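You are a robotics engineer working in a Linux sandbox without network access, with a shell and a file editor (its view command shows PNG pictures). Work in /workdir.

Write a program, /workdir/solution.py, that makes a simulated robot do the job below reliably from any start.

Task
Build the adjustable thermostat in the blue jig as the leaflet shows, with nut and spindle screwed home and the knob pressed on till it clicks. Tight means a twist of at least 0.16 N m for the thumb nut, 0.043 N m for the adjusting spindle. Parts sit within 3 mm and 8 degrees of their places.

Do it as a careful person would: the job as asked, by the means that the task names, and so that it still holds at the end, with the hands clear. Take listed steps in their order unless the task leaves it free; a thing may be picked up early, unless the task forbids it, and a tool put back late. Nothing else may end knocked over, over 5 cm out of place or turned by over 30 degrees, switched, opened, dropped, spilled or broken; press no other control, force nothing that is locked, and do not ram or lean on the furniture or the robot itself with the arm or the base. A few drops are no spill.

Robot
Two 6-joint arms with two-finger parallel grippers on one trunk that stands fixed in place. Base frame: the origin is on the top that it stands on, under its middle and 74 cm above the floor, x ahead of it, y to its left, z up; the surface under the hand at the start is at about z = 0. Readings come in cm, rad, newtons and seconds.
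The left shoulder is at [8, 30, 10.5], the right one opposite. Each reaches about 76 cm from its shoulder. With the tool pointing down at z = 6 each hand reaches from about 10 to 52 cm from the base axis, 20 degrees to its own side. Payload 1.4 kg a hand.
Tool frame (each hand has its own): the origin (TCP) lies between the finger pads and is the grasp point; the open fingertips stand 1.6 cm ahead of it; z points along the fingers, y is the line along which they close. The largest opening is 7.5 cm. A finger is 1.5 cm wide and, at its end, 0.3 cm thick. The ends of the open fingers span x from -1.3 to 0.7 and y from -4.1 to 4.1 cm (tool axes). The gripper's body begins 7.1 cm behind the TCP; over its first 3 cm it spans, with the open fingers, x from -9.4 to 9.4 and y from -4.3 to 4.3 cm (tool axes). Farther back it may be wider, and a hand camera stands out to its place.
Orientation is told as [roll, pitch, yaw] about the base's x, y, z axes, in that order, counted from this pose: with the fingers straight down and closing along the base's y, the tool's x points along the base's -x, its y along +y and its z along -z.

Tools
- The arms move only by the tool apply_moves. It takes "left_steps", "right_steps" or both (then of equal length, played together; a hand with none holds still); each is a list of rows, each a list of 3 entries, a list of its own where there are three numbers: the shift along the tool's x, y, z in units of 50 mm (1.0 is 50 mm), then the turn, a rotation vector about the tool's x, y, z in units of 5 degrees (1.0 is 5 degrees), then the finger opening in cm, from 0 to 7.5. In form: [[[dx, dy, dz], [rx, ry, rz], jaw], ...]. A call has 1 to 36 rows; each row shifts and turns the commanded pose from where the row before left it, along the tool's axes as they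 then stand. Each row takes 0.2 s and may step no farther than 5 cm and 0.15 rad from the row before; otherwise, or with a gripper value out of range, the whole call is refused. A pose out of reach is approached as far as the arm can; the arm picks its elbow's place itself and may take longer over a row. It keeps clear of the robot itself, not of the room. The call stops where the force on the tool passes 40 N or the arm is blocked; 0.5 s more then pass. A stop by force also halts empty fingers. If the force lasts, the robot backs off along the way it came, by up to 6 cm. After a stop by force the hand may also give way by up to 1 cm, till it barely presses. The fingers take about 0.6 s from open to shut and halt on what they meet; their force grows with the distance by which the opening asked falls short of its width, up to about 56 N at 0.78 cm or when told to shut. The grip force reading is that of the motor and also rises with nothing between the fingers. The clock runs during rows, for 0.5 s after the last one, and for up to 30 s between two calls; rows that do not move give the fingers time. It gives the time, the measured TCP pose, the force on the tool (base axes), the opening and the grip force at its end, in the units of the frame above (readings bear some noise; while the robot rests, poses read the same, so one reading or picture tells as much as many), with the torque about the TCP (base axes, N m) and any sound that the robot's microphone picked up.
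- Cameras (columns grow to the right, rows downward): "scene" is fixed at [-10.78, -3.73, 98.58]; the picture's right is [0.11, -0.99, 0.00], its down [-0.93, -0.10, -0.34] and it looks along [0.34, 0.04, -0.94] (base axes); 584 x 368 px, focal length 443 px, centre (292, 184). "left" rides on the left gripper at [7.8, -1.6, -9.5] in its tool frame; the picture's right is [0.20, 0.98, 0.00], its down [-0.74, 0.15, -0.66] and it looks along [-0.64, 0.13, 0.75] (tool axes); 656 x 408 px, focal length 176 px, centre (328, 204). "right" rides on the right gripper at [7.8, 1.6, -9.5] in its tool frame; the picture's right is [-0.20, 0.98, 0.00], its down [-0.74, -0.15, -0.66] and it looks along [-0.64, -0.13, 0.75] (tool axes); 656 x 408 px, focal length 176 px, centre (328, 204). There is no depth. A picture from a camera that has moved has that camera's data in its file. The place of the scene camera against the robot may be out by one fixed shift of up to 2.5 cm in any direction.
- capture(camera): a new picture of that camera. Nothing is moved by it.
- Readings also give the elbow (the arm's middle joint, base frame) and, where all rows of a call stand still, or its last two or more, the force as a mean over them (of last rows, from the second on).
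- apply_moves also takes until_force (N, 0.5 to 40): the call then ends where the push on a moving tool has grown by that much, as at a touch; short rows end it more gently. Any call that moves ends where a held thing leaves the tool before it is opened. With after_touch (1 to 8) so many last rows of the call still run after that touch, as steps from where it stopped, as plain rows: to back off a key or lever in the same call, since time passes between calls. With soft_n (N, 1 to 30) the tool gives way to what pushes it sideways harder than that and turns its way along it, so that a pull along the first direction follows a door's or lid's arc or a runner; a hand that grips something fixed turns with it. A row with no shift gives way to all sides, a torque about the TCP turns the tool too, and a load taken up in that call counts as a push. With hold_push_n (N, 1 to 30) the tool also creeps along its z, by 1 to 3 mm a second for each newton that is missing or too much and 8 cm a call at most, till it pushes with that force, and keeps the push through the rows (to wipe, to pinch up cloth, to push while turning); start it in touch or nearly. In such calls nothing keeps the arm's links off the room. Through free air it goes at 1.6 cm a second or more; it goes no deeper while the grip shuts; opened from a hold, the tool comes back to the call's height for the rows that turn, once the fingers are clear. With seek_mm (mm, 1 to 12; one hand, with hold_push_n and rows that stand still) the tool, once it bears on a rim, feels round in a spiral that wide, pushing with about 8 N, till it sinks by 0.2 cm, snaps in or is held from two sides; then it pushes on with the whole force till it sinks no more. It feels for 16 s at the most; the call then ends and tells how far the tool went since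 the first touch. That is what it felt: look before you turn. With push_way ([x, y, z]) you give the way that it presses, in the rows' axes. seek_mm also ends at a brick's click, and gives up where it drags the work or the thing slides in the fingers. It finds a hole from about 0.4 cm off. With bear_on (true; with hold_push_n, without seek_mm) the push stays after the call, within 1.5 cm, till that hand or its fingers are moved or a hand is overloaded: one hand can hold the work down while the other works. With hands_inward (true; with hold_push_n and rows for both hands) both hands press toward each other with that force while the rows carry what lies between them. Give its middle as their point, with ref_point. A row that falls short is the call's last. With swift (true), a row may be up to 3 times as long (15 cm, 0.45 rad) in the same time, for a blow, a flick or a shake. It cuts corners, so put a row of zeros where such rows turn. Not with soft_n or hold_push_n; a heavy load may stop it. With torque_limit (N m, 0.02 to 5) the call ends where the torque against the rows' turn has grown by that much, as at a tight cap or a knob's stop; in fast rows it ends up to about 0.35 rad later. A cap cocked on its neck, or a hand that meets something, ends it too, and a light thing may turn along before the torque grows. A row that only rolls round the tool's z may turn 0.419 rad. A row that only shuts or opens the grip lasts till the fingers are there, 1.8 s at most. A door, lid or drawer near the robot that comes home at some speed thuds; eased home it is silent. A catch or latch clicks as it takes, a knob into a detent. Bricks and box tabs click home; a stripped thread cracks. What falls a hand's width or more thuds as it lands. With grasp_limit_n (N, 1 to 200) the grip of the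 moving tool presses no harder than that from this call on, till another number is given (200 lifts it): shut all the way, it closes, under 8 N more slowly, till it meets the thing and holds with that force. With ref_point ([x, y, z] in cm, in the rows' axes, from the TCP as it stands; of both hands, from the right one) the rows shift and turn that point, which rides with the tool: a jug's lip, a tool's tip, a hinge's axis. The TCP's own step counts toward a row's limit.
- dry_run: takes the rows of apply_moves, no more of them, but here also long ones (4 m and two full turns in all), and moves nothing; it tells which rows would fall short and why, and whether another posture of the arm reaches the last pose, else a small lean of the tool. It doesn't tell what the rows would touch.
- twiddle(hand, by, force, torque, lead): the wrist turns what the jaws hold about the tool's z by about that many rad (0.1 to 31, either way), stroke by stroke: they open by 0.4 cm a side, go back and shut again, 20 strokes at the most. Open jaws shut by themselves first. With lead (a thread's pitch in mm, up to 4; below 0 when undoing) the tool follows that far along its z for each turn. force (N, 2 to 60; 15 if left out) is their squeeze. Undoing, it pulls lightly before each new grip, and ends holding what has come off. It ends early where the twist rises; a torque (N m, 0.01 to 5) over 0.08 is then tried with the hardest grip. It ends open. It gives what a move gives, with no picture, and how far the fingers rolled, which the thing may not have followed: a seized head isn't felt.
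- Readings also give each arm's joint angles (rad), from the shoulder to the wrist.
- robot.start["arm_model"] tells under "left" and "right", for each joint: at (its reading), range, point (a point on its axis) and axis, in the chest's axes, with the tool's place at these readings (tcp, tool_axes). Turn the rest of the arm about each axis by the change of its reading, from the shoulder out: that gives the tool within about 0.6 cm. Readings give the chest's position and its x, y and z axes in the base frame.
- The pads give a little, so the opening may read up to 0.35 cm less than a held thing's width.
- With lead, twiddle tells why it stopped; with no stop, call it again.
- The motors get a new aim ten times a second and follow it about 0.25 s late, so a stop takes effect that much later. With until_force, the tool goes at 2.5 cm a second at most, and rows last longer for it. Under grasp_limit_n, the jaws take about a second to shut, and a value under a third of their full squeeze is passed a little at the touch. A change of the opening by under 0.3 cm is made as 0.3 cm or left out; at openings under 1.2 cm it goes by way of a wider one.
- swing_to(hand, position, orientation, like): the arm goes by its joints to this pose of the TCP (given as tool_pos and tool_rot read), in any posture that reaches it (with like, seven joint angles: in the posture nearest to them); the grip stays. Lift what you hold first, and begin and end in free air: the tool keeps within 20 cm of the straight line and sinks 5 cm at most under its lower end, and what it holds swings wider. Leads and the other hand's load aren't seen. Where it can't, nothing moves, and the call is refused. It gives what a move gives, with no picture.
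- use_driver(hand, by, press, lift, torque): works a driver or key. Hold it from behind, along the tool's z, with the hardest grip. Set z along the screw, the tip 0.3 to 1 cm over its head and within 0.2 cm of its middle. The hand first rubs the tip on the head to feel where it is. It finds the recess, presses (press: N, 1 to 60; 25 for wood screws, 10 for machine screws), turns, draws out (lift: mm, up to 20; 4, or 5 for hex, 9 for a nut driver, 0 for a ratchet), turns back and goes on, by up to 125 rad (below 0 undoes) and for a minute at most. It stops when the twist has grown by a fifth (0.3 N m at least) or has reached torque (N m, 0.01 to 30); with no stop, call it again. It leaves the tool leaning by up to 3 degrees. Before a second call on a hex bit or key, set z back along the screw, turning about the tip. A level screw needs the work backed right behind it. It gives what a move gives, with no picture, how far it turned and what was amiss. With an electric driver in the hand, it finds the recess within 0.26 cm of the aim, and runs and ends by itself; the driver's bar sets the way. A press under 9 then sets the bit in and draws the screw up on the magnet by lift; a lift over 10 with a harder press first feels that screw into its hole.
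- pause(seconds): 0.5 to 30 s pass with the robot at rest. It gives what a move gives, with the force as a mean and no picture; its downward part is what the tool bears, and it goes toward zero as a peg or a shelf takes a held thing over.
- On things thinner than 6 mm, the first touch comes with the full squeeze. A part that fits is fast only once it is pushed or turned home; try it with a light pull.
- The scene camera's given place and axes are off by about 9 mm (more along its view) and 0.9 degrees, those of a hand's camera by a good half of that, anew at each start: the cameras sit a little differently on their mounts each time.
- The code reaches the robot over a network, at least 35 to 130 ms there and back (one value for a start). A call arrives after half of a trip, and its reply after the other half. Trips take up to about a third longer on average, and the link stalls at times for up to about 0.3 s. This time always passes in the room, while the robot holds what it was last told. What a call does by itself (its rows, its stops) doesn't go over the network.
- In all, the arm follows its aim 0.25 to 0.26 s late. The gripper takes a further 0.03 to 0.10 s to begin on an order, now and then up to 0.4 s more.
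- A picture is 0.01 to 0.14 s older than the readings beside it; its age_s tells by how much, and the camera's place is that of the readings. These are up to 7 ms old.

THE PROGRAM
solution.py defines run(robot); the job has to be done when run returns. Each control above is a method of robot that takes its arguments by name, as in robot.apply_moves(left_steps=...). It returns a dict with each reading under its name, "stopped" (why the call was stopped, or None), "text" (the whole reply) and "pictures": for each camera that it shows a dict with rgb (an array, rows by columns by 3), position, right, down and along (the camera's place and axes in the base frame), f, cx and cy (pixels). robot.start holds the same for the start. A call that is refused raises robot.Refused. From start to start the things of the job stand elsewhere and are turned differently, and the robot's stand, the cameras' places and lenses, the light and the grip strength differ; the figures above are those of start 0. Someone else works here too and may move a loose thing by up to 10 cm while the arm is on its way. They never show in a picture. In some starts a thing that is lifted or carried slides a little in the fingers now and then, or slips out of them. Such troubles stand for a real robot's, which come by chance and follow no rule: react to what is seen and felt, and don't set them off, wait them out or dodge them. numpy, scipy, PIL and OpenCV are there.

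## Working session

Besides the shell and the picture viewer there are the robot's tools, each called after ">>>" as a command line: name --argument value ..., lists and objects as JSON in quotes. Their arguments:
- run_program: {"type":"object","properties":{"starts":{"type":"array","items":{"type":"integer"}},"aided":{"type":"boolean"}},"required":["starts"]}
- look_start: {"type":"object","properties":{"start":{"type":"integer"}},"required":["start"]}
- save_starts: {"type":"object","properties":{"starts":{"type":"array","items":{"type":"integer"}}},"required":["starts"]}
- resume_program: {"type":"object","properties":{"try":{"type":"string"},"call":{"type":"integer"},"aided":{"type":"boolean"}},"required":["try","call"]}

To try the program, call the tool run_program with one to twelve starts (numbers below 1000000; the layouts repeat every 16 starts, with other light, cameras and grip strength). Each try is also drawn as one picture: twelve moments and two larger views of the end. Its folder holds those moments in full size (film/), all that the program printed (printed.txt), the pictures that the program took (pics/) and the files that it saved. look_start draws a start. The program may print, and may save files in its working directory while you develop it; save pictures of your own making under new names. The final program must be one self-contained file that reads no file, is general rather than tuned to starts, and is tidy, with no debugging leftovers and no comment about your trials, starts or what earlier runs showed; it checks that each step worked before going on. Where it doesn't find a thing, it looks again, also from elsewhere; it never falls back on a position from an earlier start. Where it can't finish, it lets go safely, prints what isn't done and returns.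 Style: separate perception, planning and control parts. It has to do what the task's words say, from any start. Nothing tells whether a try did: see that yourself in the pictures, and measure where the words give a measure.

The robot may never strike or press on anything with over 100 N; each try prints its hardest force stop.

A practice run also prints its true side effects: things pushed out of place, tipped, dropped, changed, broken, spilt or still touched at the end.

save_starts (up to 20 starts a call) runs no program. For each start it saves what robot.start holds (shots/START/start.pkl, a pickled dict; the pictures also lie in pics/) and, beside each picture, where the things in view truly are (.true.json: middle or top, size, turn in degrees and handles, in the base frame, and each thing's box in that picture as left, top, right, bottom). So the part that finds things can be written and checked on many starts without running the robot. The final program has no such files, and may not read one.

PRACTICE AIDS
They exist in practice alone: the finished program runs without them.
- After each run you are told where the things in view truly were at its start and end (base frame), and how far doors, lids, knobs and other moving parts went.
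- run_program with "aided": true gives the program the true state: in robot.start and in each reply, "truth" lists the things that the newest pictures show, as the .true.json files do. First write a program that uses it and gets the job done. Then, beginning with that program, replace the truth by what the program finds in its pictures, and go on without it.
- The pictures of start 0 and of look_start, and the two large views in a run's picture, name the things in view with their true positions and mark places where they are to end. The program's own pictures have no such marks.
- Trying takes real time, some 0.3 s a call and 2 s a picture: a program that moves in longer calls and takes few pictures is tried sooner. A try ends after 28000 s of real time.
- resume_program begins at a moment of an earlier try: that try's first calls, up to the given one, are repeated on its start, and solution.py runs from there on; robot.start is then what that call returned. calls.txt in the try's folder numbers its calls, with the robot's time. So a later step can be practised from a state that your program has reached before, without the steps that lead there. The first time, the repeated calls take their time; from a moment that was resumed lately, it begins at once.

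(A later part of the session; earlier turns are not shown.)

```bash
cd /workdir && cat src/c_fit.py && cat dev.py && cat vw.py
```

```text
from b_models import *
# =============================================================================
# Perception: what is known, and how well
# =============================================================================

def spread(shift, angle):
    """Covariance of a pose that is off by about so much along and about its axes."""
    return np.diag(np.r_[np.broadcast_to(shift, 3), np.broadcast_to(angle, 3)] ** 2)


class Frame:
    """A pose relative to a parent frame, and the solid that rides on it."""

    def __init__(self, local, parent=None, shape=None, name=""):
        self.local, self.parent, self.shape, self.name = np.array(local, float), parent, shape, name
        self.slots = None

    @property
    def world(self):
        return self.local if self.parent is None else self.parent.world @ self.local

    @property
    def place(self):
        return self.world[:3, 3]

    @property
    def middle(self):
        return carry(self.world, self.shape.middle)

    def chain(self):
        return [self] + (self.parent.chain() if self.parent else [])

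    def put(self, world, parent=None):
        self.parent, self.local = parent, world if parent is None else inverse(parent.world) @ world

    def nudge(self, twist):
        self.local = self.local @ pose(twist[:3], twist[3:])


class Numbers:
    """Unknown numbers that are estimated along with the frames."""

    def __init__(self, values):
        self.local, self.parent, self.slots = np.array(values, float), None, None

    def nudge(self, step):
        self.local = self.local + step


class Belief:
    """The joint Gaussian error of all frames and numbers (a Kalman filter)."""

    def __init__(self):
        self.members, self.covariance = [], np.zeros((0, 0))

    def reset(self, member, covariance, axes=None):
        """Forgets how the member was known; from now on it is as uncertain as given."""
        if member.slots is None:
            member.slots = len(self.covariance) + np.arange(len(covariance))
            self.covariance = np.pad(self.covariance, (0, len(covariance)))
            self.members.append(member)
        self.covariance[member.slots] = self.covariance[:, member.slots] = 0
        self.widen(member, covariance, axes)
        return member

    def widen(self, member, covariance, axes=None):
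        """Adds uncertainty, given in the member's own axes or in others."""
        if axes is not None:
            into = np.kron(np.eye(2), member.world[:3, :3].T @ axes)
            covariance = into @ covariance @ into.T
        self.covariance[np.ix_(member.slots, member.slots)] += covariance

    def mix(self, member, own_share, other, other_share):
        """The member's error becomes a linear blend of itself and another member's."""
        for matrix in (self.covariance, self.covariance.T):
            matrix[member.slots] = own_share * matrix[member.slots] + other_share @ matrix[other.slots]

    def of(self, member):
        return self.covariance[np.ix_(member.slots, member.slots)]

    def snapshot(self):
        return self.covariance.copy(), [(member.local, member.parent) for member in self.members]

    def restore(self, snapshot):
        self.covariance = np.pad(snapshot[0], (0, len(self.covariance) - len(snapshot[0])))
        for member, (local, parent) in zip(self.members, snapshot[1]):
            member.local, member.parent = local, parent


# =============================================================================
# Perception: pictures
# =============================================================================

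HUES = ((0.17, 0.29, 0.54), (0.20, 0.48, 0.32), (0.51, 0.39, 0.10), (0.60, 0.27, 0.13), (0.66, 0.18, 0.16),
        (0.34, 0.335, 0.325))
TINTS = ("blue", "green", "brass", "copper", "red", "light", "dark", "black")
TINT_OF = {**{name: number for number, name in enumerate(TINTS)}, "white": 5, "steel": 5, "zinc": 5}
LIGHT, DARK, BLACK = 5, 6, 7


def tint_maps(rgb):
    """How much each pixel looks like each of the tints, with the table as the measure of grey."""
    few = rgb[::4, ::4].reshape(-1, 3)
    plain = few[(np.ptp(few, axis=1) < 0.3 * few.max(1)) & (few.max(1) > 40) & (few.max(1) < 175)]
    table = np.median(plain, axis=0) if len(plain) > 50 else np.full(3, 85.0)
    balanced = cv2.GaussianBlur(rgb, (0, 0), 0.6) * (table.mean() / table).astype(np.float32)
    total = balanced.sum(2, keepdims=True)
    hue = (balanced + 3) / (total + 9)
    hues = np.float32(HUES)
    likeness = (2 * hue @ hues.T - (hues ** 2).sum(1)) / 0.006
    likeness = np.exp(likeness - likeness.max(2, keepdims=True))
    likeness /= likeness.sum(2, keepdims=True)
    brightness = total / np.float32(table.sum())
    light, black = np.clip((brightness - 1.25) / 0.5, 0, 1), np.clip((0.7 - brightness) / 0.25, 0, 1)
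    grey = likeness[..., 5:]
    return np.concatenate([likeness[..., :5], grey * light, grey * (1 - light - black), grey * black], -1)


class View:
    """A picture and the frame of its camera (x right, y down, z along the view)."""

    def __init__(self, picture, camera):
        self.camera, self.focal = camera, picture["f"]
        self.centre = np.array([picture["cx"], picture["cy"]]) - 0.5
        self.rgb = picture["rgb"].astype(np.float32)
        self.size = np.array(self.rgb.shape[1::-1])

    def tints(self):
        return tint_maps(self.rgb)

    def project(self, points):
        local = carry(inverse(self.camera.world), points)
        return self.centre + self.focal * local[..., :2] / np.maximum(local[..., 2:], 1e-3), local[..., 2]

    def rays(self, pixels):
        flat = (np.asarray(pixels, float) - self.centre) / self.focal
        return unit(np.concatenate([flat, np.ones_like(flat[..., :1])], -1)) @ self.camera.world[:3, :3].T

    def onto_level(self, pixels, z):
        rays, eye = self.rays(pixels), self.camera.place
        return eye + rays * ((z - eye[2]) / np.minimum(rays[..., 2], -1e-3))[..., None]

    def holds(self, pixels, border=3):
        return ((pixels > border) & (pixels < self.size - 1 - border)).all(-1)

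    def colours(self, pixels):
        """Interpolated colours along rows of pixels."""
        if not pixels.size:
            return np.zeros(pixels.shape[:2] + (3,), np.float32)
        return cv2.remap(self.rgb, pixels.astype(np.float32), None, cv2.INTER_LINEAR, borderMode=cv2.BORDER_REPLICATE)


def first_hits(bodies, eye, rays):
    """Distance to the first body along each unit ray, the body's number and the piece's."""
    nearest, body_hit, piece_hit = np.full(len(rays), np.inf), np.full(len(rays), -1), np.full(len(rays), -1)
    for number, body in enumerate(bodies):
        towards = body.middle - eye
        beyond = towards @ towards - (body.shape.radius + 0.1) ** 2
        near = np.flatnonzero(rays @ towards > (np.sqrt(beyond) if beyond > 0 else -np.inf))
        if len(near):
            back = inverse(body.world)
            distance, piece = body.shape.cast(carry(back, eye), rays[near] @ back[:3, :3].T)
            closer = distance < nearest[near]
            hit = near[closer]
            nearest[hit], body_hit[hit], piece_hit[hit] = distance[closer], number, piece[closer]
    return nearest, body_hit, piece_hit


def paints_along(bodies, eye, rays):
    _, body, piece = first_hits(bodies, eye, rays)
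    paints = [bodies[b].shape.pieces[p].paint if b >= 0 else "table" for b, p in zip(body, piece)]
    return np.array(paints, dtype="U8")


# =============================================================================
# Perception: fitting solid models to pictures
# =============================================================================

EDGE_TRUST = 0.15     # neighbouring edge samples share their errors, so each counts for less
FINE_REACH = 1.3      # pixels within which the last step of a fit looks for an edge
TINT_REACH = 3.5      # farther off than this, edges are told apart by their tints


class Contour:
    """The visible edge samples of some bodies in one view."""

    def __init__(self, view, bodies, others=(), spacing=1.5):
        self.view, self.bodies = view, bodies
        eye = view.camera.place
        parts = [body.shape.contour(carry(inverse(body.world), eye)) for body in bodies]
        self.rows, self.outline = (np.concatenate([part[k] for part in parts]) for k in (0, 1))
        self.body = np.repeat(np.arange(len(bodies)), [len(part[0]) for part in parts])
        self.update()
        share = np.minimum(self.stretch * np.array([body.shape.step for body in bodies])[self.body] / spacing, 1)
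        self._keep(view.holds(self.pixels) & (self.depth > 1.5) & (np.diff(np.floor(np.cumsum(share)), prepend=0) > 0))
        everything = list(bodies) + [body for body in others if body not in bodies]
        beside = view.rays(self.pixels + 0.3 * self.normals * self.outline[:, None])
        self._keep(first_hits(everything, eye, beside)[0] > np.linalg.norm(self.points - eye, axis=1) - 0.1)
        self._rate(everything)

    def _keep(self, chosen):
        self.rows, self.body, self.outline = self.rows[chosen], self.body[chosen], self.outline[chosen]
        self.update()

    def update(self):
        """Projects the samples with the present poses."""
        poses = np.array([body.world for body in self.bodies])[self.body]
        turned = np.einsum("nij,nkj->nki", poses[:, :3, :3], self.rows.reshape(-1, 3, 3))
        self.points = turned[:, 0] + poses[:, :3, 3]
        self.pixels, self.depth = self.view.project(self.points)
        along = (self.view.project(self.points + 0.01 * turned[:, 1])[0] - self.pixels) * 100
        self.stretch = np.linalg.norm(along, axis=1)
        self.normals = unit(along[:, ::-1] * [1, -1])
        outward = self.view.project(self.points + 0.01 * turned[:, 2])[0] - self.pixels
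        self.normals *= np.where((outward * self.normals).sum(1) < 0, -1, 1)[:, None]

    def _rate(self, everything):
        """Notes for each sample how near the next edge lies and which paints it parts."""
        view, eye = self.view, self.view.camera.place
        self.crowd = np.full(len(self.pixels), 9.0)
        if len(self.pixels):
            pairs = cKDTree(self.pixels).query_pairs(3.0, output_type="ndarray")
            for i, j in (pairs.T, pairs.T[::-1]):
                offset = self.pixels[j] - self.pixels[i]
                across = np.abs((offset * self.normals[i]).sum(1))
                near = (across > 0.5) & ((offset ** 2).sum(1) - across ** 2 < 1.2)
                np.minimum.at(self.crowd, i[near], across[near])
        inner, outer = (paints_along(everything, eye, view.rays(self.pixels + side * self.normals))
                        for side in (-0.7, 0.7))
        self.clear = inner != outer
        self.inner, self.outer = (np.array([TINT_OF.get(paint, DARK) for paint in side], int) for side in (inner, outer))
        own_hand = np.array([body.shape in FINGERS for body in self.bodies])[self.body]
        self.on_finger = own_hand & self.clear
        self.usable = np.where(own_hand, self.clear, inner != "hand")

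    def pixel_rates(self, frames):
        """Pixels that each sample moves along its normal for each unit of each frame's twist."""
        view = self.view
        flat = (self.pixels - view.centre) / view.focal
        pull = np.c_[self.normals, -(self.normals * flat).sum(1)] * (view.focal / self.depth)[:, None]
        pull = pull @ view.camera.world[:3, :3].T
        rates, chains = np.zeros((len(pull), 6 * len(frames))), [body.chain() for body in self.bodies]
        for k, frame in enumerate(frames):
            sign = (np.array([frame in chain for chain in chains], float) - (frame in view.camera.chain()))[self.body]
            moved, t = np.flatnonzero(sign), frame.world
            both = np.c_[pull[moved] @ t[:3, :3], np.cross(self.points[moved] - t[:3, 3], pull[moved]) @ t[:3, :3]]
            rates[moved, 6 * k:6 * k + 6] = sign[moved, None] * both
        return rates

    def _line(self, chosen, steps):
        return self.pixels[chosen, None] + steps[None, :, None] * self.normals[chosen, None]

    def _sharp_edges(self, chosen, reach):
        """Offset along the normal to the likeliest change of colour, and its contrast."""
        steps = np.arange(-np.ceil(reach.max() * 2) - 3, np.ceil(reach.max() * 2) + 4) / 2
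        line, sideways = self._line(chosen, steps), self.normals[chosen, None, ::-1] * [1, -1]
        profile = sum(self.view.colours(line + k * sideways) for k in (-0.7, 0, 0.7)) / 3
        slope = np.linalg.norm(profile[:, 4:] + profile[:, 3:-1] - profile[:, 1:-3] - profile[:, :-4], axis=2) / 2
        steps = steps[2:-2]
        peaks = (slope[:, 1:-1] >= slope[:, :-2]) & (slope[:, 1:-1] > slope[:, 2:])
        merit = peaks * np.sqrt(slope[:, 1:-1]) * np.exp(-0.5 * (steps[1:-1] / (0.7 * reach[:, None])) ** 2)
        best, each = merit.argmax(1) + 1, np.arange(len(slope))
        before, top, after = slope[each, best - 1], slope[each, best], slope[each, best + 1]
        between = np.clip(0.5 * (before - after) / np.minimum(before - 2 * top + after, -1e-6), -1, 1)
        return steps[best] + 0.5 * between, top * (merit.max(1) > 0)

    def _tint_edges(self, chosen, reach):
        """Offset along the normal to the likeliest change from the inner tint to the outer one."""
        steps = np.arange(-int(reach.max()) - 3, int(reach.max()) + 4)
        x, y = np.clip(np.rint(self._line(chosen, steps)).astype(int), 0, self.view.size - 1).transpose(2, 0, 1)
        tints, finger = self.view.tints, self.on_finger[chosen, None]

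        def share_of(tint):
            tint = tint[chosen, None]
            shaded = (tint == DARK) & (self.inner[chosen, None] != BLACK)
            return tints[y, x, tint] + shaded * tints[y, x, BLACK]
        inner = share_of(self.inner)
        outer = np.where(finger, 1 - inner, share_of(self.outer))
        falls, rises = (p[:, :-5] + p[:, 1:-4] - p[:, 4:-1] - p[:, 5:] for p in (inner, -outer))
        change, steps = np.minimum(falls, rises + 0.5) / 2, steps[:-5] + 2.5
        best = (change * np.exp(-0.5 * (steps / (0.8 * reach[:, None])) ** 2)).argmax(1)
        top = np.maximum(change[np.arange(len(best)), best], 0)
        share = (np.abs(steps - steps[best, None]) < 3.5) * np.maximum(change - 0.5 * top[:, None], 0) + 1e-9
        return (share * steps).sum(1) / share.sum(1), 40 * top * (top > 0.3)

    def measure(self, reach):
        """Looks for each sample's edge within so many pixels."""
        self.reach = reach = np.broadcast_to(reach, len(self.pixels))
        self.offsets, self.contrast = np.zeros((2, len(self.pixels)))
        far = (reach > TINT_REACH) & ((self.inner != self.outer) | self.on_finger)
        for chosen, finder in ((reach <= TINT_REACH, self._sharp_edges), (far, self._tint_edges)):
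            chosen = np.flatnonzero(chosen & self.usable)
            if len(chosen):
                self.offsets[chosen], self.contrast[chosen] = finder(chosen, reach[chosen])

    def weights(self, misses):
        variance = np.where(self.clear, 0.25, 0.6) ** 2 + 18 / np.maximum(self.contrast, 0.1) ** 2
        variance += np.where(self.crowd < 2.6, np.where(self.clear, 0.35, 1.5), 0) ** 2 + (0.2 * (self.reach - 1.2)) ** 2
        return EDGE_TRUST * (self.contrast > 0) / variance / (1 + (misses / (0.45 * self.reach)) ** 2) ** 2

    def tally(self, body):
        """How many of the body's clear samples lie on an edge, and how many there are."""
        if body not in self.bodies:
            return np.zeros(2)
        own = (self.body == self.bodies.index(body)) & self.clear & self.usable
        return np.array([(own & (np.abs(self.offsets) < 0.8) & (self.contrast > 9)).sum(), own.sum()])


class Fit:
    """Moves the uncertain frames till the models' edges lie on those in the pictures.

    `sightings` are pairs (view, bodies); `others` only hide things.  With `only`, all
    other frames count as exact and the belief is left as it was."""

    def __init__(self, belief, sightings, others=(), only=None, widest=40.0):
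        chains = [frame for view, bodies in sightings for body in (view.camera, *bodies) for frame in body.chain()]
        self.frames = frames = only or [frame for frame in dict.fromkeys(chains) if frame.slots is not None]
        slots = np.concatenate([frame.slots for frame in frames])
        prior, starts = belief.covariance[np.ix_(slots, slots)], [frame.local for frame in frames]
        moved, cap, drift, fine_rounds = np.zeros(len(slots)), None, np.inf, 0
        while fine_rounds < 2:
            if drift > 1.0:
                self.contours, drift = [Contour(view, bodies, others) for view, bodies in sightings], 0.0
            rates = [contour.pixel_rates(frames) for contour in self.contours]
            reaches = [FINE_REACH + 2.5 * np.sqrt(np.maximum(((r @ prior) * r).sum(1), 0)) for r in rates]
            cap = min(widest, max(r.max(initial=0) for r in reaches)) if cap is None else 0.68 * cap
            cap = max(cap, FINE_REACH)
            fine_rounds += cap == FINE_REACH
            for contour, reach in zip(self.contours, reaches):
                contour.measure(np.minimum(reach, cap))
            step = np.zeros(len(slots))
            for _ in range(3):
                normal, right = np.zeros_like(prior), np.zeros(len(slots))
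                for contour, r in zip(self.contours, rates):
                    weighted = r.T * contour.weights(contour.offsets - r @ step)
                    normal, right = normal + weighted @ r, right + weighted @ contour.offsets
                gain = np.linalg.inv(np.eye(len(slots)) + normal @ prior)
                pull = gain @ (right + normal @ moved)
                step = prior @ pull - moved
            moved += step
            for k, (frame, start) in enumerate(zip(frames, starts)):
                frame.local = start
                frame.nudge(moved[6 * k:6 * k + 6])
            for contour in self.contours:
                contour.update()
            drift += max(np.abs(r @ step).max(initial=0) for r in rates)
        for contour in self.contours:
            contour.measure(1.5)
        self.moved = dict(zip(frames, moved.reshape(-1, 6)))
        if not only:
            links = belief.covariance[:, slots]
            for member in belief.members:
                if member not in frames:
                    member.nudge(links[member.slots] @ pull)
            shrunk = belief.covariance - links @ gain @ normal @ links.T
            belief.covariance = (shrunk + shrunk.T) / 2

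    def seen(self, *bodies):
        """How many clear edge samples of the bodies the pictures should show."""
        return sum(contour.tally(body)[1] for contour in self.contours for body in bodies)

    def match(self, *bodies):
        """The share of those that they do show."""
        return sum(contour.tally(body)[0] for contour in self.contours for body in bodies) / max(self.seen(*bodies), 1)
import numpy as np, pickle, time, os
from scipy.spatial.transform import Rotation as Rot
R0=np.diag([-1.,1.,-1.])
def rpy2R(r): return Rot.from_euler('xyz',r).as_matrix()@R0
def R2rpy(R): return Rot.from_matrix(R@R0).as_euler('xyz')
def rv(R): return Rot.from_matrix(R).as_rotvec()
def ex(v): return Rot.from_rotvec(v).as_matrix()
class Dev:
    dec=9
    def __init__(s,robot):
        s.r=robot; s.last=robot.start; s.log=[]; s.shots=[]
        s.cmd={h:s.pose(h) for h in('left','right')}; s.jaw={h:s.last[h+'_finger_gap'] for h in('left','right')}
        s.jaw={h:min(7.5,max(0,j)) for h,j in s.jaw.items()}
    def pose(s,h): return np.array(s.last[h+'_tool_pos']),rpy2R(s.last[h+'_tool_rot'])
    def call(s,h,rows,**k):
        r=s.r.apply_moves(**{h+'_steps':rows},**k); s.last=r
        s.log.append(dict(h=h,rows=rows,k=k,cmd=s.cmd[h],r={a:b for a,b in r.items() if a not in('pictures','truth')}))
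        if r['stopped']: print('STOP',r['stopped'])
        return r
    def path(s,h,poses,jaw=None,**k):
        if jaw is not None: s.jaw[h]=jaw
        for i in range(0,len(poses),36):
            rows=[]; p,R=s.cmd[h]
            for q,Q in poses[i:i+36]:
                d=np.round(R.T@(q-p)/5,s.dec); w=np.round(np.degrees(rv(R.T@Q))/5,s.dec)
                rows.append([d.tolist(),w.tolist(),float(s.jaw[h])]); p,R=p+R@d*5,R@ex(np.radians(w*5))
            s.cmd[h]=(p,R); r=s.call(h,rows,**k)
        return r
    def line(s,h,p1,R1,step=2.5,astep=.12):
        p0,Ra=s.cmd[h]; v=rv(Ra.T@R1); p1=np.array(p1,float)
        n=max(1,int(np.ceil(max(np.linalg.norm(p1-p0)/step,np.linalg.norm(v)/astep))))
        return [(p0+(p1-p0)*i/n,Ra@ex(v*i/n)) for i in range(1,n+1)]
    def goto(s,h,p,R,jaw=None,step=2.5,**k):
        R=np.array(R,float)
        if R.shape==(3,): R=rpy2R(R)
        r=s.path(h,s.line(h,p,R,step),jaw,**k)
        q,Q=s.pose(h); e=np.linalg.norm(q-p)
        if e>2.5: print('far',np.round(p,1),q,[l for l in r['text'].split('\n') if 'short' in l])
        return r
    def snap(s,h,tag=''):
        r=s.r.capture(camera=h); pic=r['pictures'][h]
        s.shots.append(dict(h=h,tag=tag,pic=pic,truth=r.get('truth'),cmd=s.cmd.get(h),r={a:b for a,b in s.last.items() if a not in('pictures','truth')}))
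        return pic
    def save(s):
        pickle.dump(dict(log=s.log,shots=s.shots,model=s.r.start.get('arm_model')),open('log.pkl','wb'))
class Kin:
    J=[0,1,3,4,5,6]
    def __init__(s,m,chest=(0,0,10.5)):
        s.at=np.array(m['at'])[s.J]; s.rng=np.array(m['range'])[s.J]
        s.pt=np.array(m['point'])[s.J]+chest; s.ax=np.array(m['axis'])[s.J]; s.ax/=np.linalg.norm(s.ax,axis=1)[:,None]
        s.p=np.array(m['tcp'])+chest; s.R=Rot.from_matrix(np.array(m['tool_axes']).T).as_matrix()
    def fk(s,q,jac=False):
        R=np.eye(3);t=np.zeros(3);A=[];P=[]
        for i in range(6):
            A.append(R@s.ax[i]);P.append(R@s.pt[i]+t)
            Q=ex(s.ax[i]*(q[i]-s.at[i])); t=t+R@(s.pt[i]-Q@s.pt[i]); R=R@Q
        p=R@s.p+t; Rr=R@s.R
        if not jac: return p,Rr
        A=np.array(A);P=np.array(P)
        return p,Rr,np.vstack([np.cross(A,p-P).T,A.T])
    def ik(s,p,R,q=None,clip=False):
        q=np.array(s.at if q is None else q,float)
        for i in range(60):
            a,B,J=s.fk(q,True); e=np.r_[p-a,rv(R@B.T)*20]; J[3:]*=20
            if np.abs(e).max()<1e-4: break
            d=np.linalg.solve(J.T@J+.3*np.eye(6),J.T@e); q+=d*min(1,.4/np.abs(d).max())
            if clip: q=np.clip(q,s.rng[:,0],s.rng[:,1])
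        m=np.minimum(q-s.rng[:,0],s.rng[:,1]-q)
        return q,(m.min() if np.abs(e).max()<1e-2 else -9)
CAMP={'left':np.array([7.8,-1.6,-9.5]),'right':np.array([7.8,1.6,-9.5])}
CAMR={'left':Rot.from_matrix(np.array([[.2,.98,0],[-.74,.15,-.66],[-.64,.13,.75]]).T).as_matrix(),
      'right':Rot.from_matrix(np.array([[-.2,.98,0],[-.74,-.15,-.66],[-.64,-.13,.75]]).T).as_matrix()}
def joints_of(K,q):
    R=np.eye(3);t=np.zeros(3);P=[]
    for i in range(6):
        P.append(R@K.pt[i]+t); Q=ex(K.ax[i]*(q[i]-K.at[i])); t=t+R@(K.pt[i]-Q@K.pt[i]); R=R@Q
    return np.array(P)
def jpath(K,q0,q1):
    p0,_=K.fk(q0);p1,_=K.fk(q1)
    n=int(max(np.abs(q1-q0).sum()/.11,np.linalg.norm(p1-p0)/2.5,1))+1
    return [K.fk(q0+(q1-q0)*i/n) for i in range(1,n+1)]
#!/usr/bin/env python3
"""vw.py out scale cols [rot] files...  (file[:x0,y0,x1,y1])"""
import sys,cv2,numpy as np
out,scale,cols=sys.argv[1],float(sys.argv[2]),int(sys.argv[3]); fs=sys.argv[4:]
rot=fs[0]=='rot'
if rot: fs=fs[1:]
ims=[]
for f in fs:
    c=None
    if ':' in f: f,c=f.split(':'); c=list(map(int,c.split(',')))
    im=cv2.imread(f)
    if c: im=im[c[1]:c[3],c[0]:c[2]]
    if rot: im=im[::-1,::-1]
    im=cv2.resize(im,None,fx=scale,fy=scale,interpolation=cv2.INTER_CUBIC)
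    cv2.putText(im,f.split('/')[-1][:-4],(4,14),0,0.5,(0,255,255),1)
    ims.append(im)
H=max(i.shape[0] for i in ims);W=max(i.shape[1] for i in ims)
ims=[np.pad(i,((0,H-i.shape[0]),(0,W-i.shape[1]),(0,0))) for i in ims]
while len(ims)%cols: ims.append(np.zeros_like(ims[0]))
cv2.imwrite('/workdir/v/'+out+'.png',np.vstack([np.hstack(ims[i:i+cols]) for i in range(0,len(ims),cols)]))
```

View /workdir/start0/pics/000_scene.png

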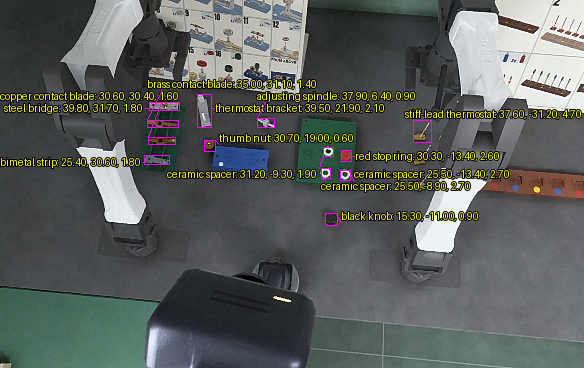

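```bash
cd /workdir && ls runs/005_start0 runs/005_start0/pics | head -80; ls v; cat am.py; cat ba.py; cat fb.py
```

```text
runs/005_start0:
calls.txt
film
film.png
log.pkl
pics
printed.txt
solution.py

runs/005_start0/pics:
000_left.json
000_left.png
000_right.json
000_right.png
000_scene.json
000_scene.png
004_left.json
004_left.png
008_left.json
008_left.png
011_left.json
011_left.png
015_left.json
015_left.png
019_left.json
019_left.png
022_left.json
022_left.png
025_left.json
025_left.png
029_left.json
029_left.png
033_left.json
033_left.png
036_left.json
036_left.png
039_left.json
039_left.png
043_left.json
043_left.png
046_left.json
046_left.png
050_left.json
050_left.png
053_left.json
053_left.png
056_left.json
056_left.png
060_left.json
060_left.png
063_left.json
063_left.png
067_left.json
067_left.png
069_left.json
069_left.png
072_left.json
072_left.png
074_left.json
074_left.png
078_left.json
078_left.png
082_left.json
082_left.png
084_left.json
084_left.png
088_left.json
088_left.png
090_left.json
090_left.png
094_left.json
094_left.png
099_left.json
099_left.png
103_left.json
103_left.png
107_left.json
107_left.png
109_left.json
109_left.png
a.png
am_left.png
am_right.png
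leaf0.png
leaf1.png
leaf2.png
pa.png
pb.png
pc.png
pd.png
scenes0.png
scenes1.png
scenes2.png
scenes3.png
from ba1 import *
from dev import *
from scipy.optimize import least_squares
B,V,D,cams=load()
L=pickle.load(open('runs/005_start0/log.pkl','rb'))
np.set_printoptions(precision=2,suppress=True,linewidth=160)
for h in('left','right'):
    K=Kin(L['model'][h]); mount=pose(CAMP[h],CAMR[h])
    Q=[];C=[];Cov=[];E=[]
    for v in V:
        if v.s['h']!=h or v.i>=72: continue
        q=np.array(v.s['r'][h+'_joint angles'])[K.J]
        T=pose(v.s['r'][h+'_tool_pos'],rpy2R(v.s['r'][h+'_tool_rot'])); m=inverse(T)@campose(v.s['pic'])
        qc,_=K.ik(*v.s['cmd'],q); E.append(qc-q)
        fit([(v,B)],(1.5,1.3),[v.hand]); Q.append(q);C.append(v.camera.local);Cov.append(v.camera.covariance)
    print(h,'reported mount',m[:3,3],'cov',np.median([np.sqrt(np.diag(c))*[10,10,10,1e3,1e3,1e3] for c in Cov],0))
    Q=np.array(Q);E=np.array(E)
    def grav(q):
        P=joints_of(K,q); p,R,J=K.fk(q,True); A=J[3:].T
        pts=[((P[1]+P[2])/2,1.2,2),((P[2]+P[3])/2,1.0,3),(P[4],.5,4),(p-R[:,2]*10,.9,6)]
        return np.array([sum(np.cross(c-P[j],[0,0,-m*9.8])@A[j]/100 for c,m,n in pts if j<n) for j in range(6)])
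    G=np.array([grav(q) for q in Q])
    def res(x,mode,raw=False):
        r=[]
        for q,c,cv,g,e in zip(Q,C,Cov,G,E):
            dq=x[:6]+(x[12:18]*g if mode>=1 else 0)+(x[18:24]*np.sign(e) if mode>=2 else 0)+(x[24:30]*np.sin(q)+x[30:36]*np.cos(q) if mode>=4 else 0)
            p,R=K.fk(q+dq); T=pose(p,R)@m@pose(x[6:9],x[9:12])
            if mode>=3: T=pose(x[36:39],x[39:42])@T
            r.append(twist_between(c,T))
        r=np.array(r)
        if raw: return r
        return np.r_[(r/[.1,.1,.1,.005,.005,.005]).ravel(),x/np.r_[[.05]*6,[1]*3,[.02]*3,[.02]*6,[.02]*6,[.03]*12,[1]*3,[.02]*3]]
    print('raw',res(np.zeros(42),0,True).std(0)*[10,10,10,1e3,1e3,1e3])
    for mode in range(5):
        x=least_squares(res,np.zeros(42),args=(mode,),loss='soft_l1').x; r=res(x,mode,True)
        print(mode,'rms mm/mrad',r.std(0)*[10,10,10,1e3,1e3,1e3],'\n   off',x[:6]*1e3,'mount',x[6:12]*[10,10,10,1e3,1e3,1e3],'\n   flex',x[12:18]*1e3,'lash',x[18:24]*1e3,'base',x[36:]*[10,10,10,1e3,1e3,1e3])
    # per-picture joint errors
    x=least_squares(res,np.zeros(42),args=(2,),loss='soft_l1').x
    pickle.dump((x,m),open(f'am_{h}.pkl','wb'))
    DQ=[]
    for q,c in zip(Q,C):
        T=c@inverse(m@pose(x[6:9],x[9:12])); q2,_=K.ik(T[:3,3],T[:3,:3],q); DQ.append(q2-q)
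    DQ=np.array(DQ)*1e3
    im=np.full((900,1800,3),255,'u1')
    for j in range(6):
        for row,(X,name) in enumerate(((Q,'q'),(G,'g'),(E,'e'))):
            xs=X[:,j]; xs=(xs-min(xs.min(),0))/(max(xs.max(),0)-min(xs.min(),0)+1e-9); x0=(0-min(X[:,j].min(),0))/(max(X[:,j].max(),0)-min(X[:,j].min(),0)+1e-9)
            cv2.rectangle(im,(j*300,row*300),(j*300+299,row*300+299),(0,0,0)); cv2.putText(im,f'{name}{j+1} {X[:,j].min():.2f}..{X[:,j].max():.2f} med {np.median(DQ[:,j]):.0f}',(j*300+5,row*300+15),0,.45,(0,0,0))
            cv2.line(im,(int(j*300+10+x0*280),row*300),(int(j*300+10+x0*280),row*300+299),(200,200,200))
            for k in range(-3,4): cv2.line(im,(j*300,row*300+150+k*40),(j*300+299,row*300+150+k*40),(230,230,230))
            for a,b in zip(xs,DQ[:,j]-np.median(DQ[:,j])): cv2.circle(im,(int(j*300+10+a*280),int(row*300+150-np.clip(b*4,-148,148))),3,(200,0,0),-1)
    cv2.imwrite(f'v/am_{h}.png',im)
from pm import *
from c_fit import *
import pickle
def campose(c):
    return pose(c['position'],Rotation.from_matrix(np.array([c['right'],c['down'],c['along']]).T).as_matrix())
def draw(view,cs,s=3,box=None):
    im=cv2.resize(view.rgb[:,:,::-1].astype('u1'),None,fx=s,fy=s,interpolation=cv2.INTER_CUBIC)
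    for c in cs:
        off,con=c.measure(1.5)
        for p,o,k,cl in zip(c.pixels,off,con,c.clear):
            col=(0,255,0) if (abs(o)<.6 and k>8) else (0,0,255)
            if not cl: col=(255,255,0) if col[1] else (255,0,255)
            cv2.circle(im,tuple(((p+.5)*s*16-8).astype(int)),10,col,-1,cv2.LINE_AA,4)
    if box is not None: im=im[int(box[1]*s):int(box[3]*s),int(box[0]*s):int(box[2]*s)]
    return im
# rough gripper occluder
def rough_hand(gap):
    return Shape([block(-3.6,3.6,-5.5-gap/2*.6,5.5+gap/2*.6,-10,-6.3,'hand'),disc(0,0,3.4,-20,-10,'hand')]+
      [Hull([(x*w,s*(gap/2+y),z) for z,w,ys in((1.9,.6,(-.2,.6)),(-6.5,2.6,(-.2,3.4))) for x,y in((-1,ys[0]),(1,ys[0]),(1,ys[1]),(-1,ys[1]))],[(0,1,2,3),(4,5,6,7),(0,1,5,4),(1,2,6,5),(2,3,7,6),(3,0,4,7)],'hand') for s in(1,-1)],.5)
def start0():
    r=np.radians
    def at(n,c,yaw,z,xc=0): T=pose([c[0],c[1],z],r(yaw))@pose([-xc,0,0]); return Frame(T,name=n)
    B=[at('jig',(27.,11.),-90,0),at('board',(31.2,-9.),-90,0),at('rack',(32.,31.),-90,0),at('bracket',(39.5,21.9),18,0),at('bimetal',(25.4,30.6),-95,1.4,1.85),at('copper',(30.6,30.4),-86,1.4,.25),at('brass',(35,31.1),-91,1.4,.7),at('bridge',(39.8,31.7),-88,1.4,2.6),
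     at('spacer',(31.2,-9.3),0,1.6),at('spacer',(25.5,-8.9),0,2.4),at('spacer',(25.5,-13.4),0,2.4),at('washer',(34.1,-5.9),0,1.6),at('ring',(30.3,-13.4),0,2.4),at('nut',(30.7,19),0,0),at('pin',(41.7,2.5),0,0),at('tube',(16.6,-17.5),-41,0),at('knob',(15.3,-11),0,0)]
    B.append(Frame(pose([37.9,6.4,.88],r(70))@pose(rotation=[0,-np.pi/2,0]),name='spindle'))
    return B
if __name__=='__main__':
    import time
    from dev import rpy2R
    B=start0()
    for b in B: b.shape=make(b.name)
    S=[s for s in pickle.load(open('runs/007_start0/log.pkl','rb'))['shots'] if s['tag']=='d1'][0]
    cam=Frame(campose(S['pic'])).loosen(1,.05); v=View(S['pic'],cam)
    hand=Frame(inverse(cam.world)@pose(S['r']['left_tool_pos'],rpy2R(S['r']['left_tool_rot'])),cam,rough_hand(7.5))
    for b in B[:3]: b.loosen([.5,.5,1e-4],[1e-4,1e-4,1e-4])
    t=time.time(); cs=fit([(v,B)],(10,8,6,5,3,2,1.3,1.3),[hand]); print(time.time()-t,len(cs[0].pixels))
    print(twist_between(cam.expected,cam.local),[b.place for b in B[:3]])
    cv2.imwrite('v/a.png',draw(v,cs)[::-1,::-1][400:])
from ba import *
from dev import rpy2R
import sys,os
FACES=[(0,1,2,3),(4,5,6,7),(0,1,5,4),(1,2,6,5),(2,3,7,6),(3,0,4,7)]
P0=dict(z0=1.6,n0=.7,f0=-.5,t0=.25,i0=0., z1=-1.,n1=.7,f1=-2.5,t1=.8,i1=0., z2=-5.3,n2=.7,f2=-6.3,t2=2.4,i2=.3, z3=-6.1,n3=.7,f3=-7.5,t3=2.5,i3=.4)
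def finger(D,s,step=.15):
    sec=[[(D[f'n{k}'],s*D[f'i{k}'],D[f'z{k}']),(D[f'f{k}'],s*D[f'i{k}'],D[f'z{k}']),(D[f'f{k}'],s*D[f't{k}'],D[f'z{k}']),(D[f'n{k}'],s*D[f't{k}'],D[f'z{k}'])] for k in range(4)]
    return Shape([Hull(sec[k]+sec[k+1],FACES,'hand') for k in range(3)],step)
def load():
    items=[]
    L7=pickle.load(open('runs/007_start0/log.pkl','rb'))['shots']; L5=pickle.load(open('runs/005_start0/log.pkl','rb'))['shots']
    for s in [s for s in L7 if s['tag']=='own']+[L7[1]]+[L5[i] for i in(12,6,27,56,50,60)]: items.append(((0,s['h']),s['pic'],s['r'],s['h']))
    for k in range(16):
        s=pickle.load(open(f'shots/{k}/start.pkl','rb'))
        for h in('left','right'): items.append(((k,h),s['pictures'][h],s,h))
    mounts={};V=[]
    for key,pic,r,h in items:
        m=inverse(pose(r[h+'_tool_pos'],rpy2R(r[h+'_tool_rot'])))@campose(pic)
        if key not in mounts: mounts[key]=Frame(m).loosen(.3,.006)
        v=View(pic,mounts[key]); v.key=key; g=max(0,r[h+'_finger_gap'])
        v.f=[Frame(pose([0,s*g/2,0])) for s in(1,-1)]
        v.body=Frame(np.eye(4),None,Shape([block(-9.6,.9,-7,7,-12,-6.15,'hand')],1)); V.append(v)
    D=dict(P0)
    if os.path.exists('fb.pkl'):
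        D,loc=pickle.load(open('fb.pkl','rb'))
        for k in mounts: mounts[k].local=loc[k]
    return V,mounts,D
def contour(v,sh):
    for f,s in zip(v.f,sh): f.shape=s
    c=Contour(v,v.f,[v.body]); c.clear&=c.outline
    return c
def search(c,reach):
    v=c.view; v.tints=np.dstack([v.tints[...,6]*(v.brightness<1.15),1-v.tints[...,6]*(v.brightness<1.15)]) if v.tints.shape[2]>2 else v.tints
    c.inner_tint=0*c.inner_tint; c.outer_tint=c.clear.astype(int); return c.search(reach)
if __name__=='__main__':
  V,mounts,D=load(); keys=list(mounts); names=[a for a in D if a not in('z0','i0','z3')]; nm=6*len(keys)
  for reach in map(float,sys.argv[1:]):
    sh=[finger(D,s) for s in(1,-1)]; pert={a:[finger({**D,a:D[a]+1e-4},s) for s in(1,-1)] for a in names}; data=[]
    for v in V:
        c=contour(v,sh); off,con=search(c,reach) if reach>3.5 else c.measure(reach); con=con*c.clear*(con>12); J=np.zeros((len(off),nm+len(names))); k=keys.index(v.key)
        J[:,6*k:6*k+6]=c.pixel_rates([v.camera]); Jb=c.pixel_rates(v.f)
        for bi,b in enumerate(v.f):
            m=np.flatnonzero(c.body==bi); eye=carry(inverse(b.world),v.camera.place); base=b.shape.contour(eye)[0]
            for j,a in enumerate(names):
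                r=pert[a][bi].contour(eye)[0]
                if len(r)==len(base): J[m,nm+j]=(Jb[m,6*bi:6*bi+3]*(r[c.number[m],:3]-base[c.number[m],:3])/1e-4).sum(1)
        data.append((c,off,con,J))
    g=np.zeros(nm+len(names))
    for it in range(4):
        N=np.zeros((len(g),)*2); r=0*g
        for i,k in enumerate(keys): f=mounts[k]; N[6*i:6*i+6,6*i:6*i+6]=f.belief; r[6*i:6*i+6]=f.belief@twist_between(f.local,f.expected)
        for j,a in enumerate(names): N[nm+j,nm+j]=1/.5**2+1/.05**2; r[nm+j]=(P0[a]-D[a])/.5**2
        for c,off,con,J in data:
            w=.15*c.weights(off-J@g,con,reach); N+=J.T@(J*w[:,None]); r+=J.T@(w*off)
        g=np.linalg.solve(N,r)
    for i,k in enumerate(keys): mounts[k].local=mounts[k].local@pose(g[6*i:6*i+3],g[6*i+3:6*i+6])
    for j,a in enumerate(names): D[a]+=g[nm+j]
    print(reach,np.round(np.mean([(abs(off[con>0])<.6).mean() for c,off,con,J in data if (con>0).any()]),2),end=' | ')
  print(); print({a:round(float(b),3) for a,b in D.items()}); pickle.dump((D,{k:m.local for k,m in mounts.items()}),open('fb.pkl','wb'))
  X=np.array([np.r_[m.local[:3,3]-m.expected[:3,3],turn_of(m.local[:3,:3]@m.expected[:3,:3].T)] for m in mounts.values()])*[10,10,10,1e3,1e3,1e3]
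  np.set_printoptions(precision=1,suppress=True); print(X[:2],X.mean(0),X.std(0)); print('reported spread',np.ptp([m.expected[:3,3]*[1,0,1] for m in mounts.values()],axis=0))
  sh=[finger(D,s) for s in(1,-1)]
  ims=[draw(V[i],[contour(V[i],sh)],3)[::-1,::-1][150:800,500:1500] for i in(0,3,6,14)]
  cv2.imwrite('v/a.png',np.vstack([np.hstack(ims[:2]),np.hstack(ims[2:])]))
```

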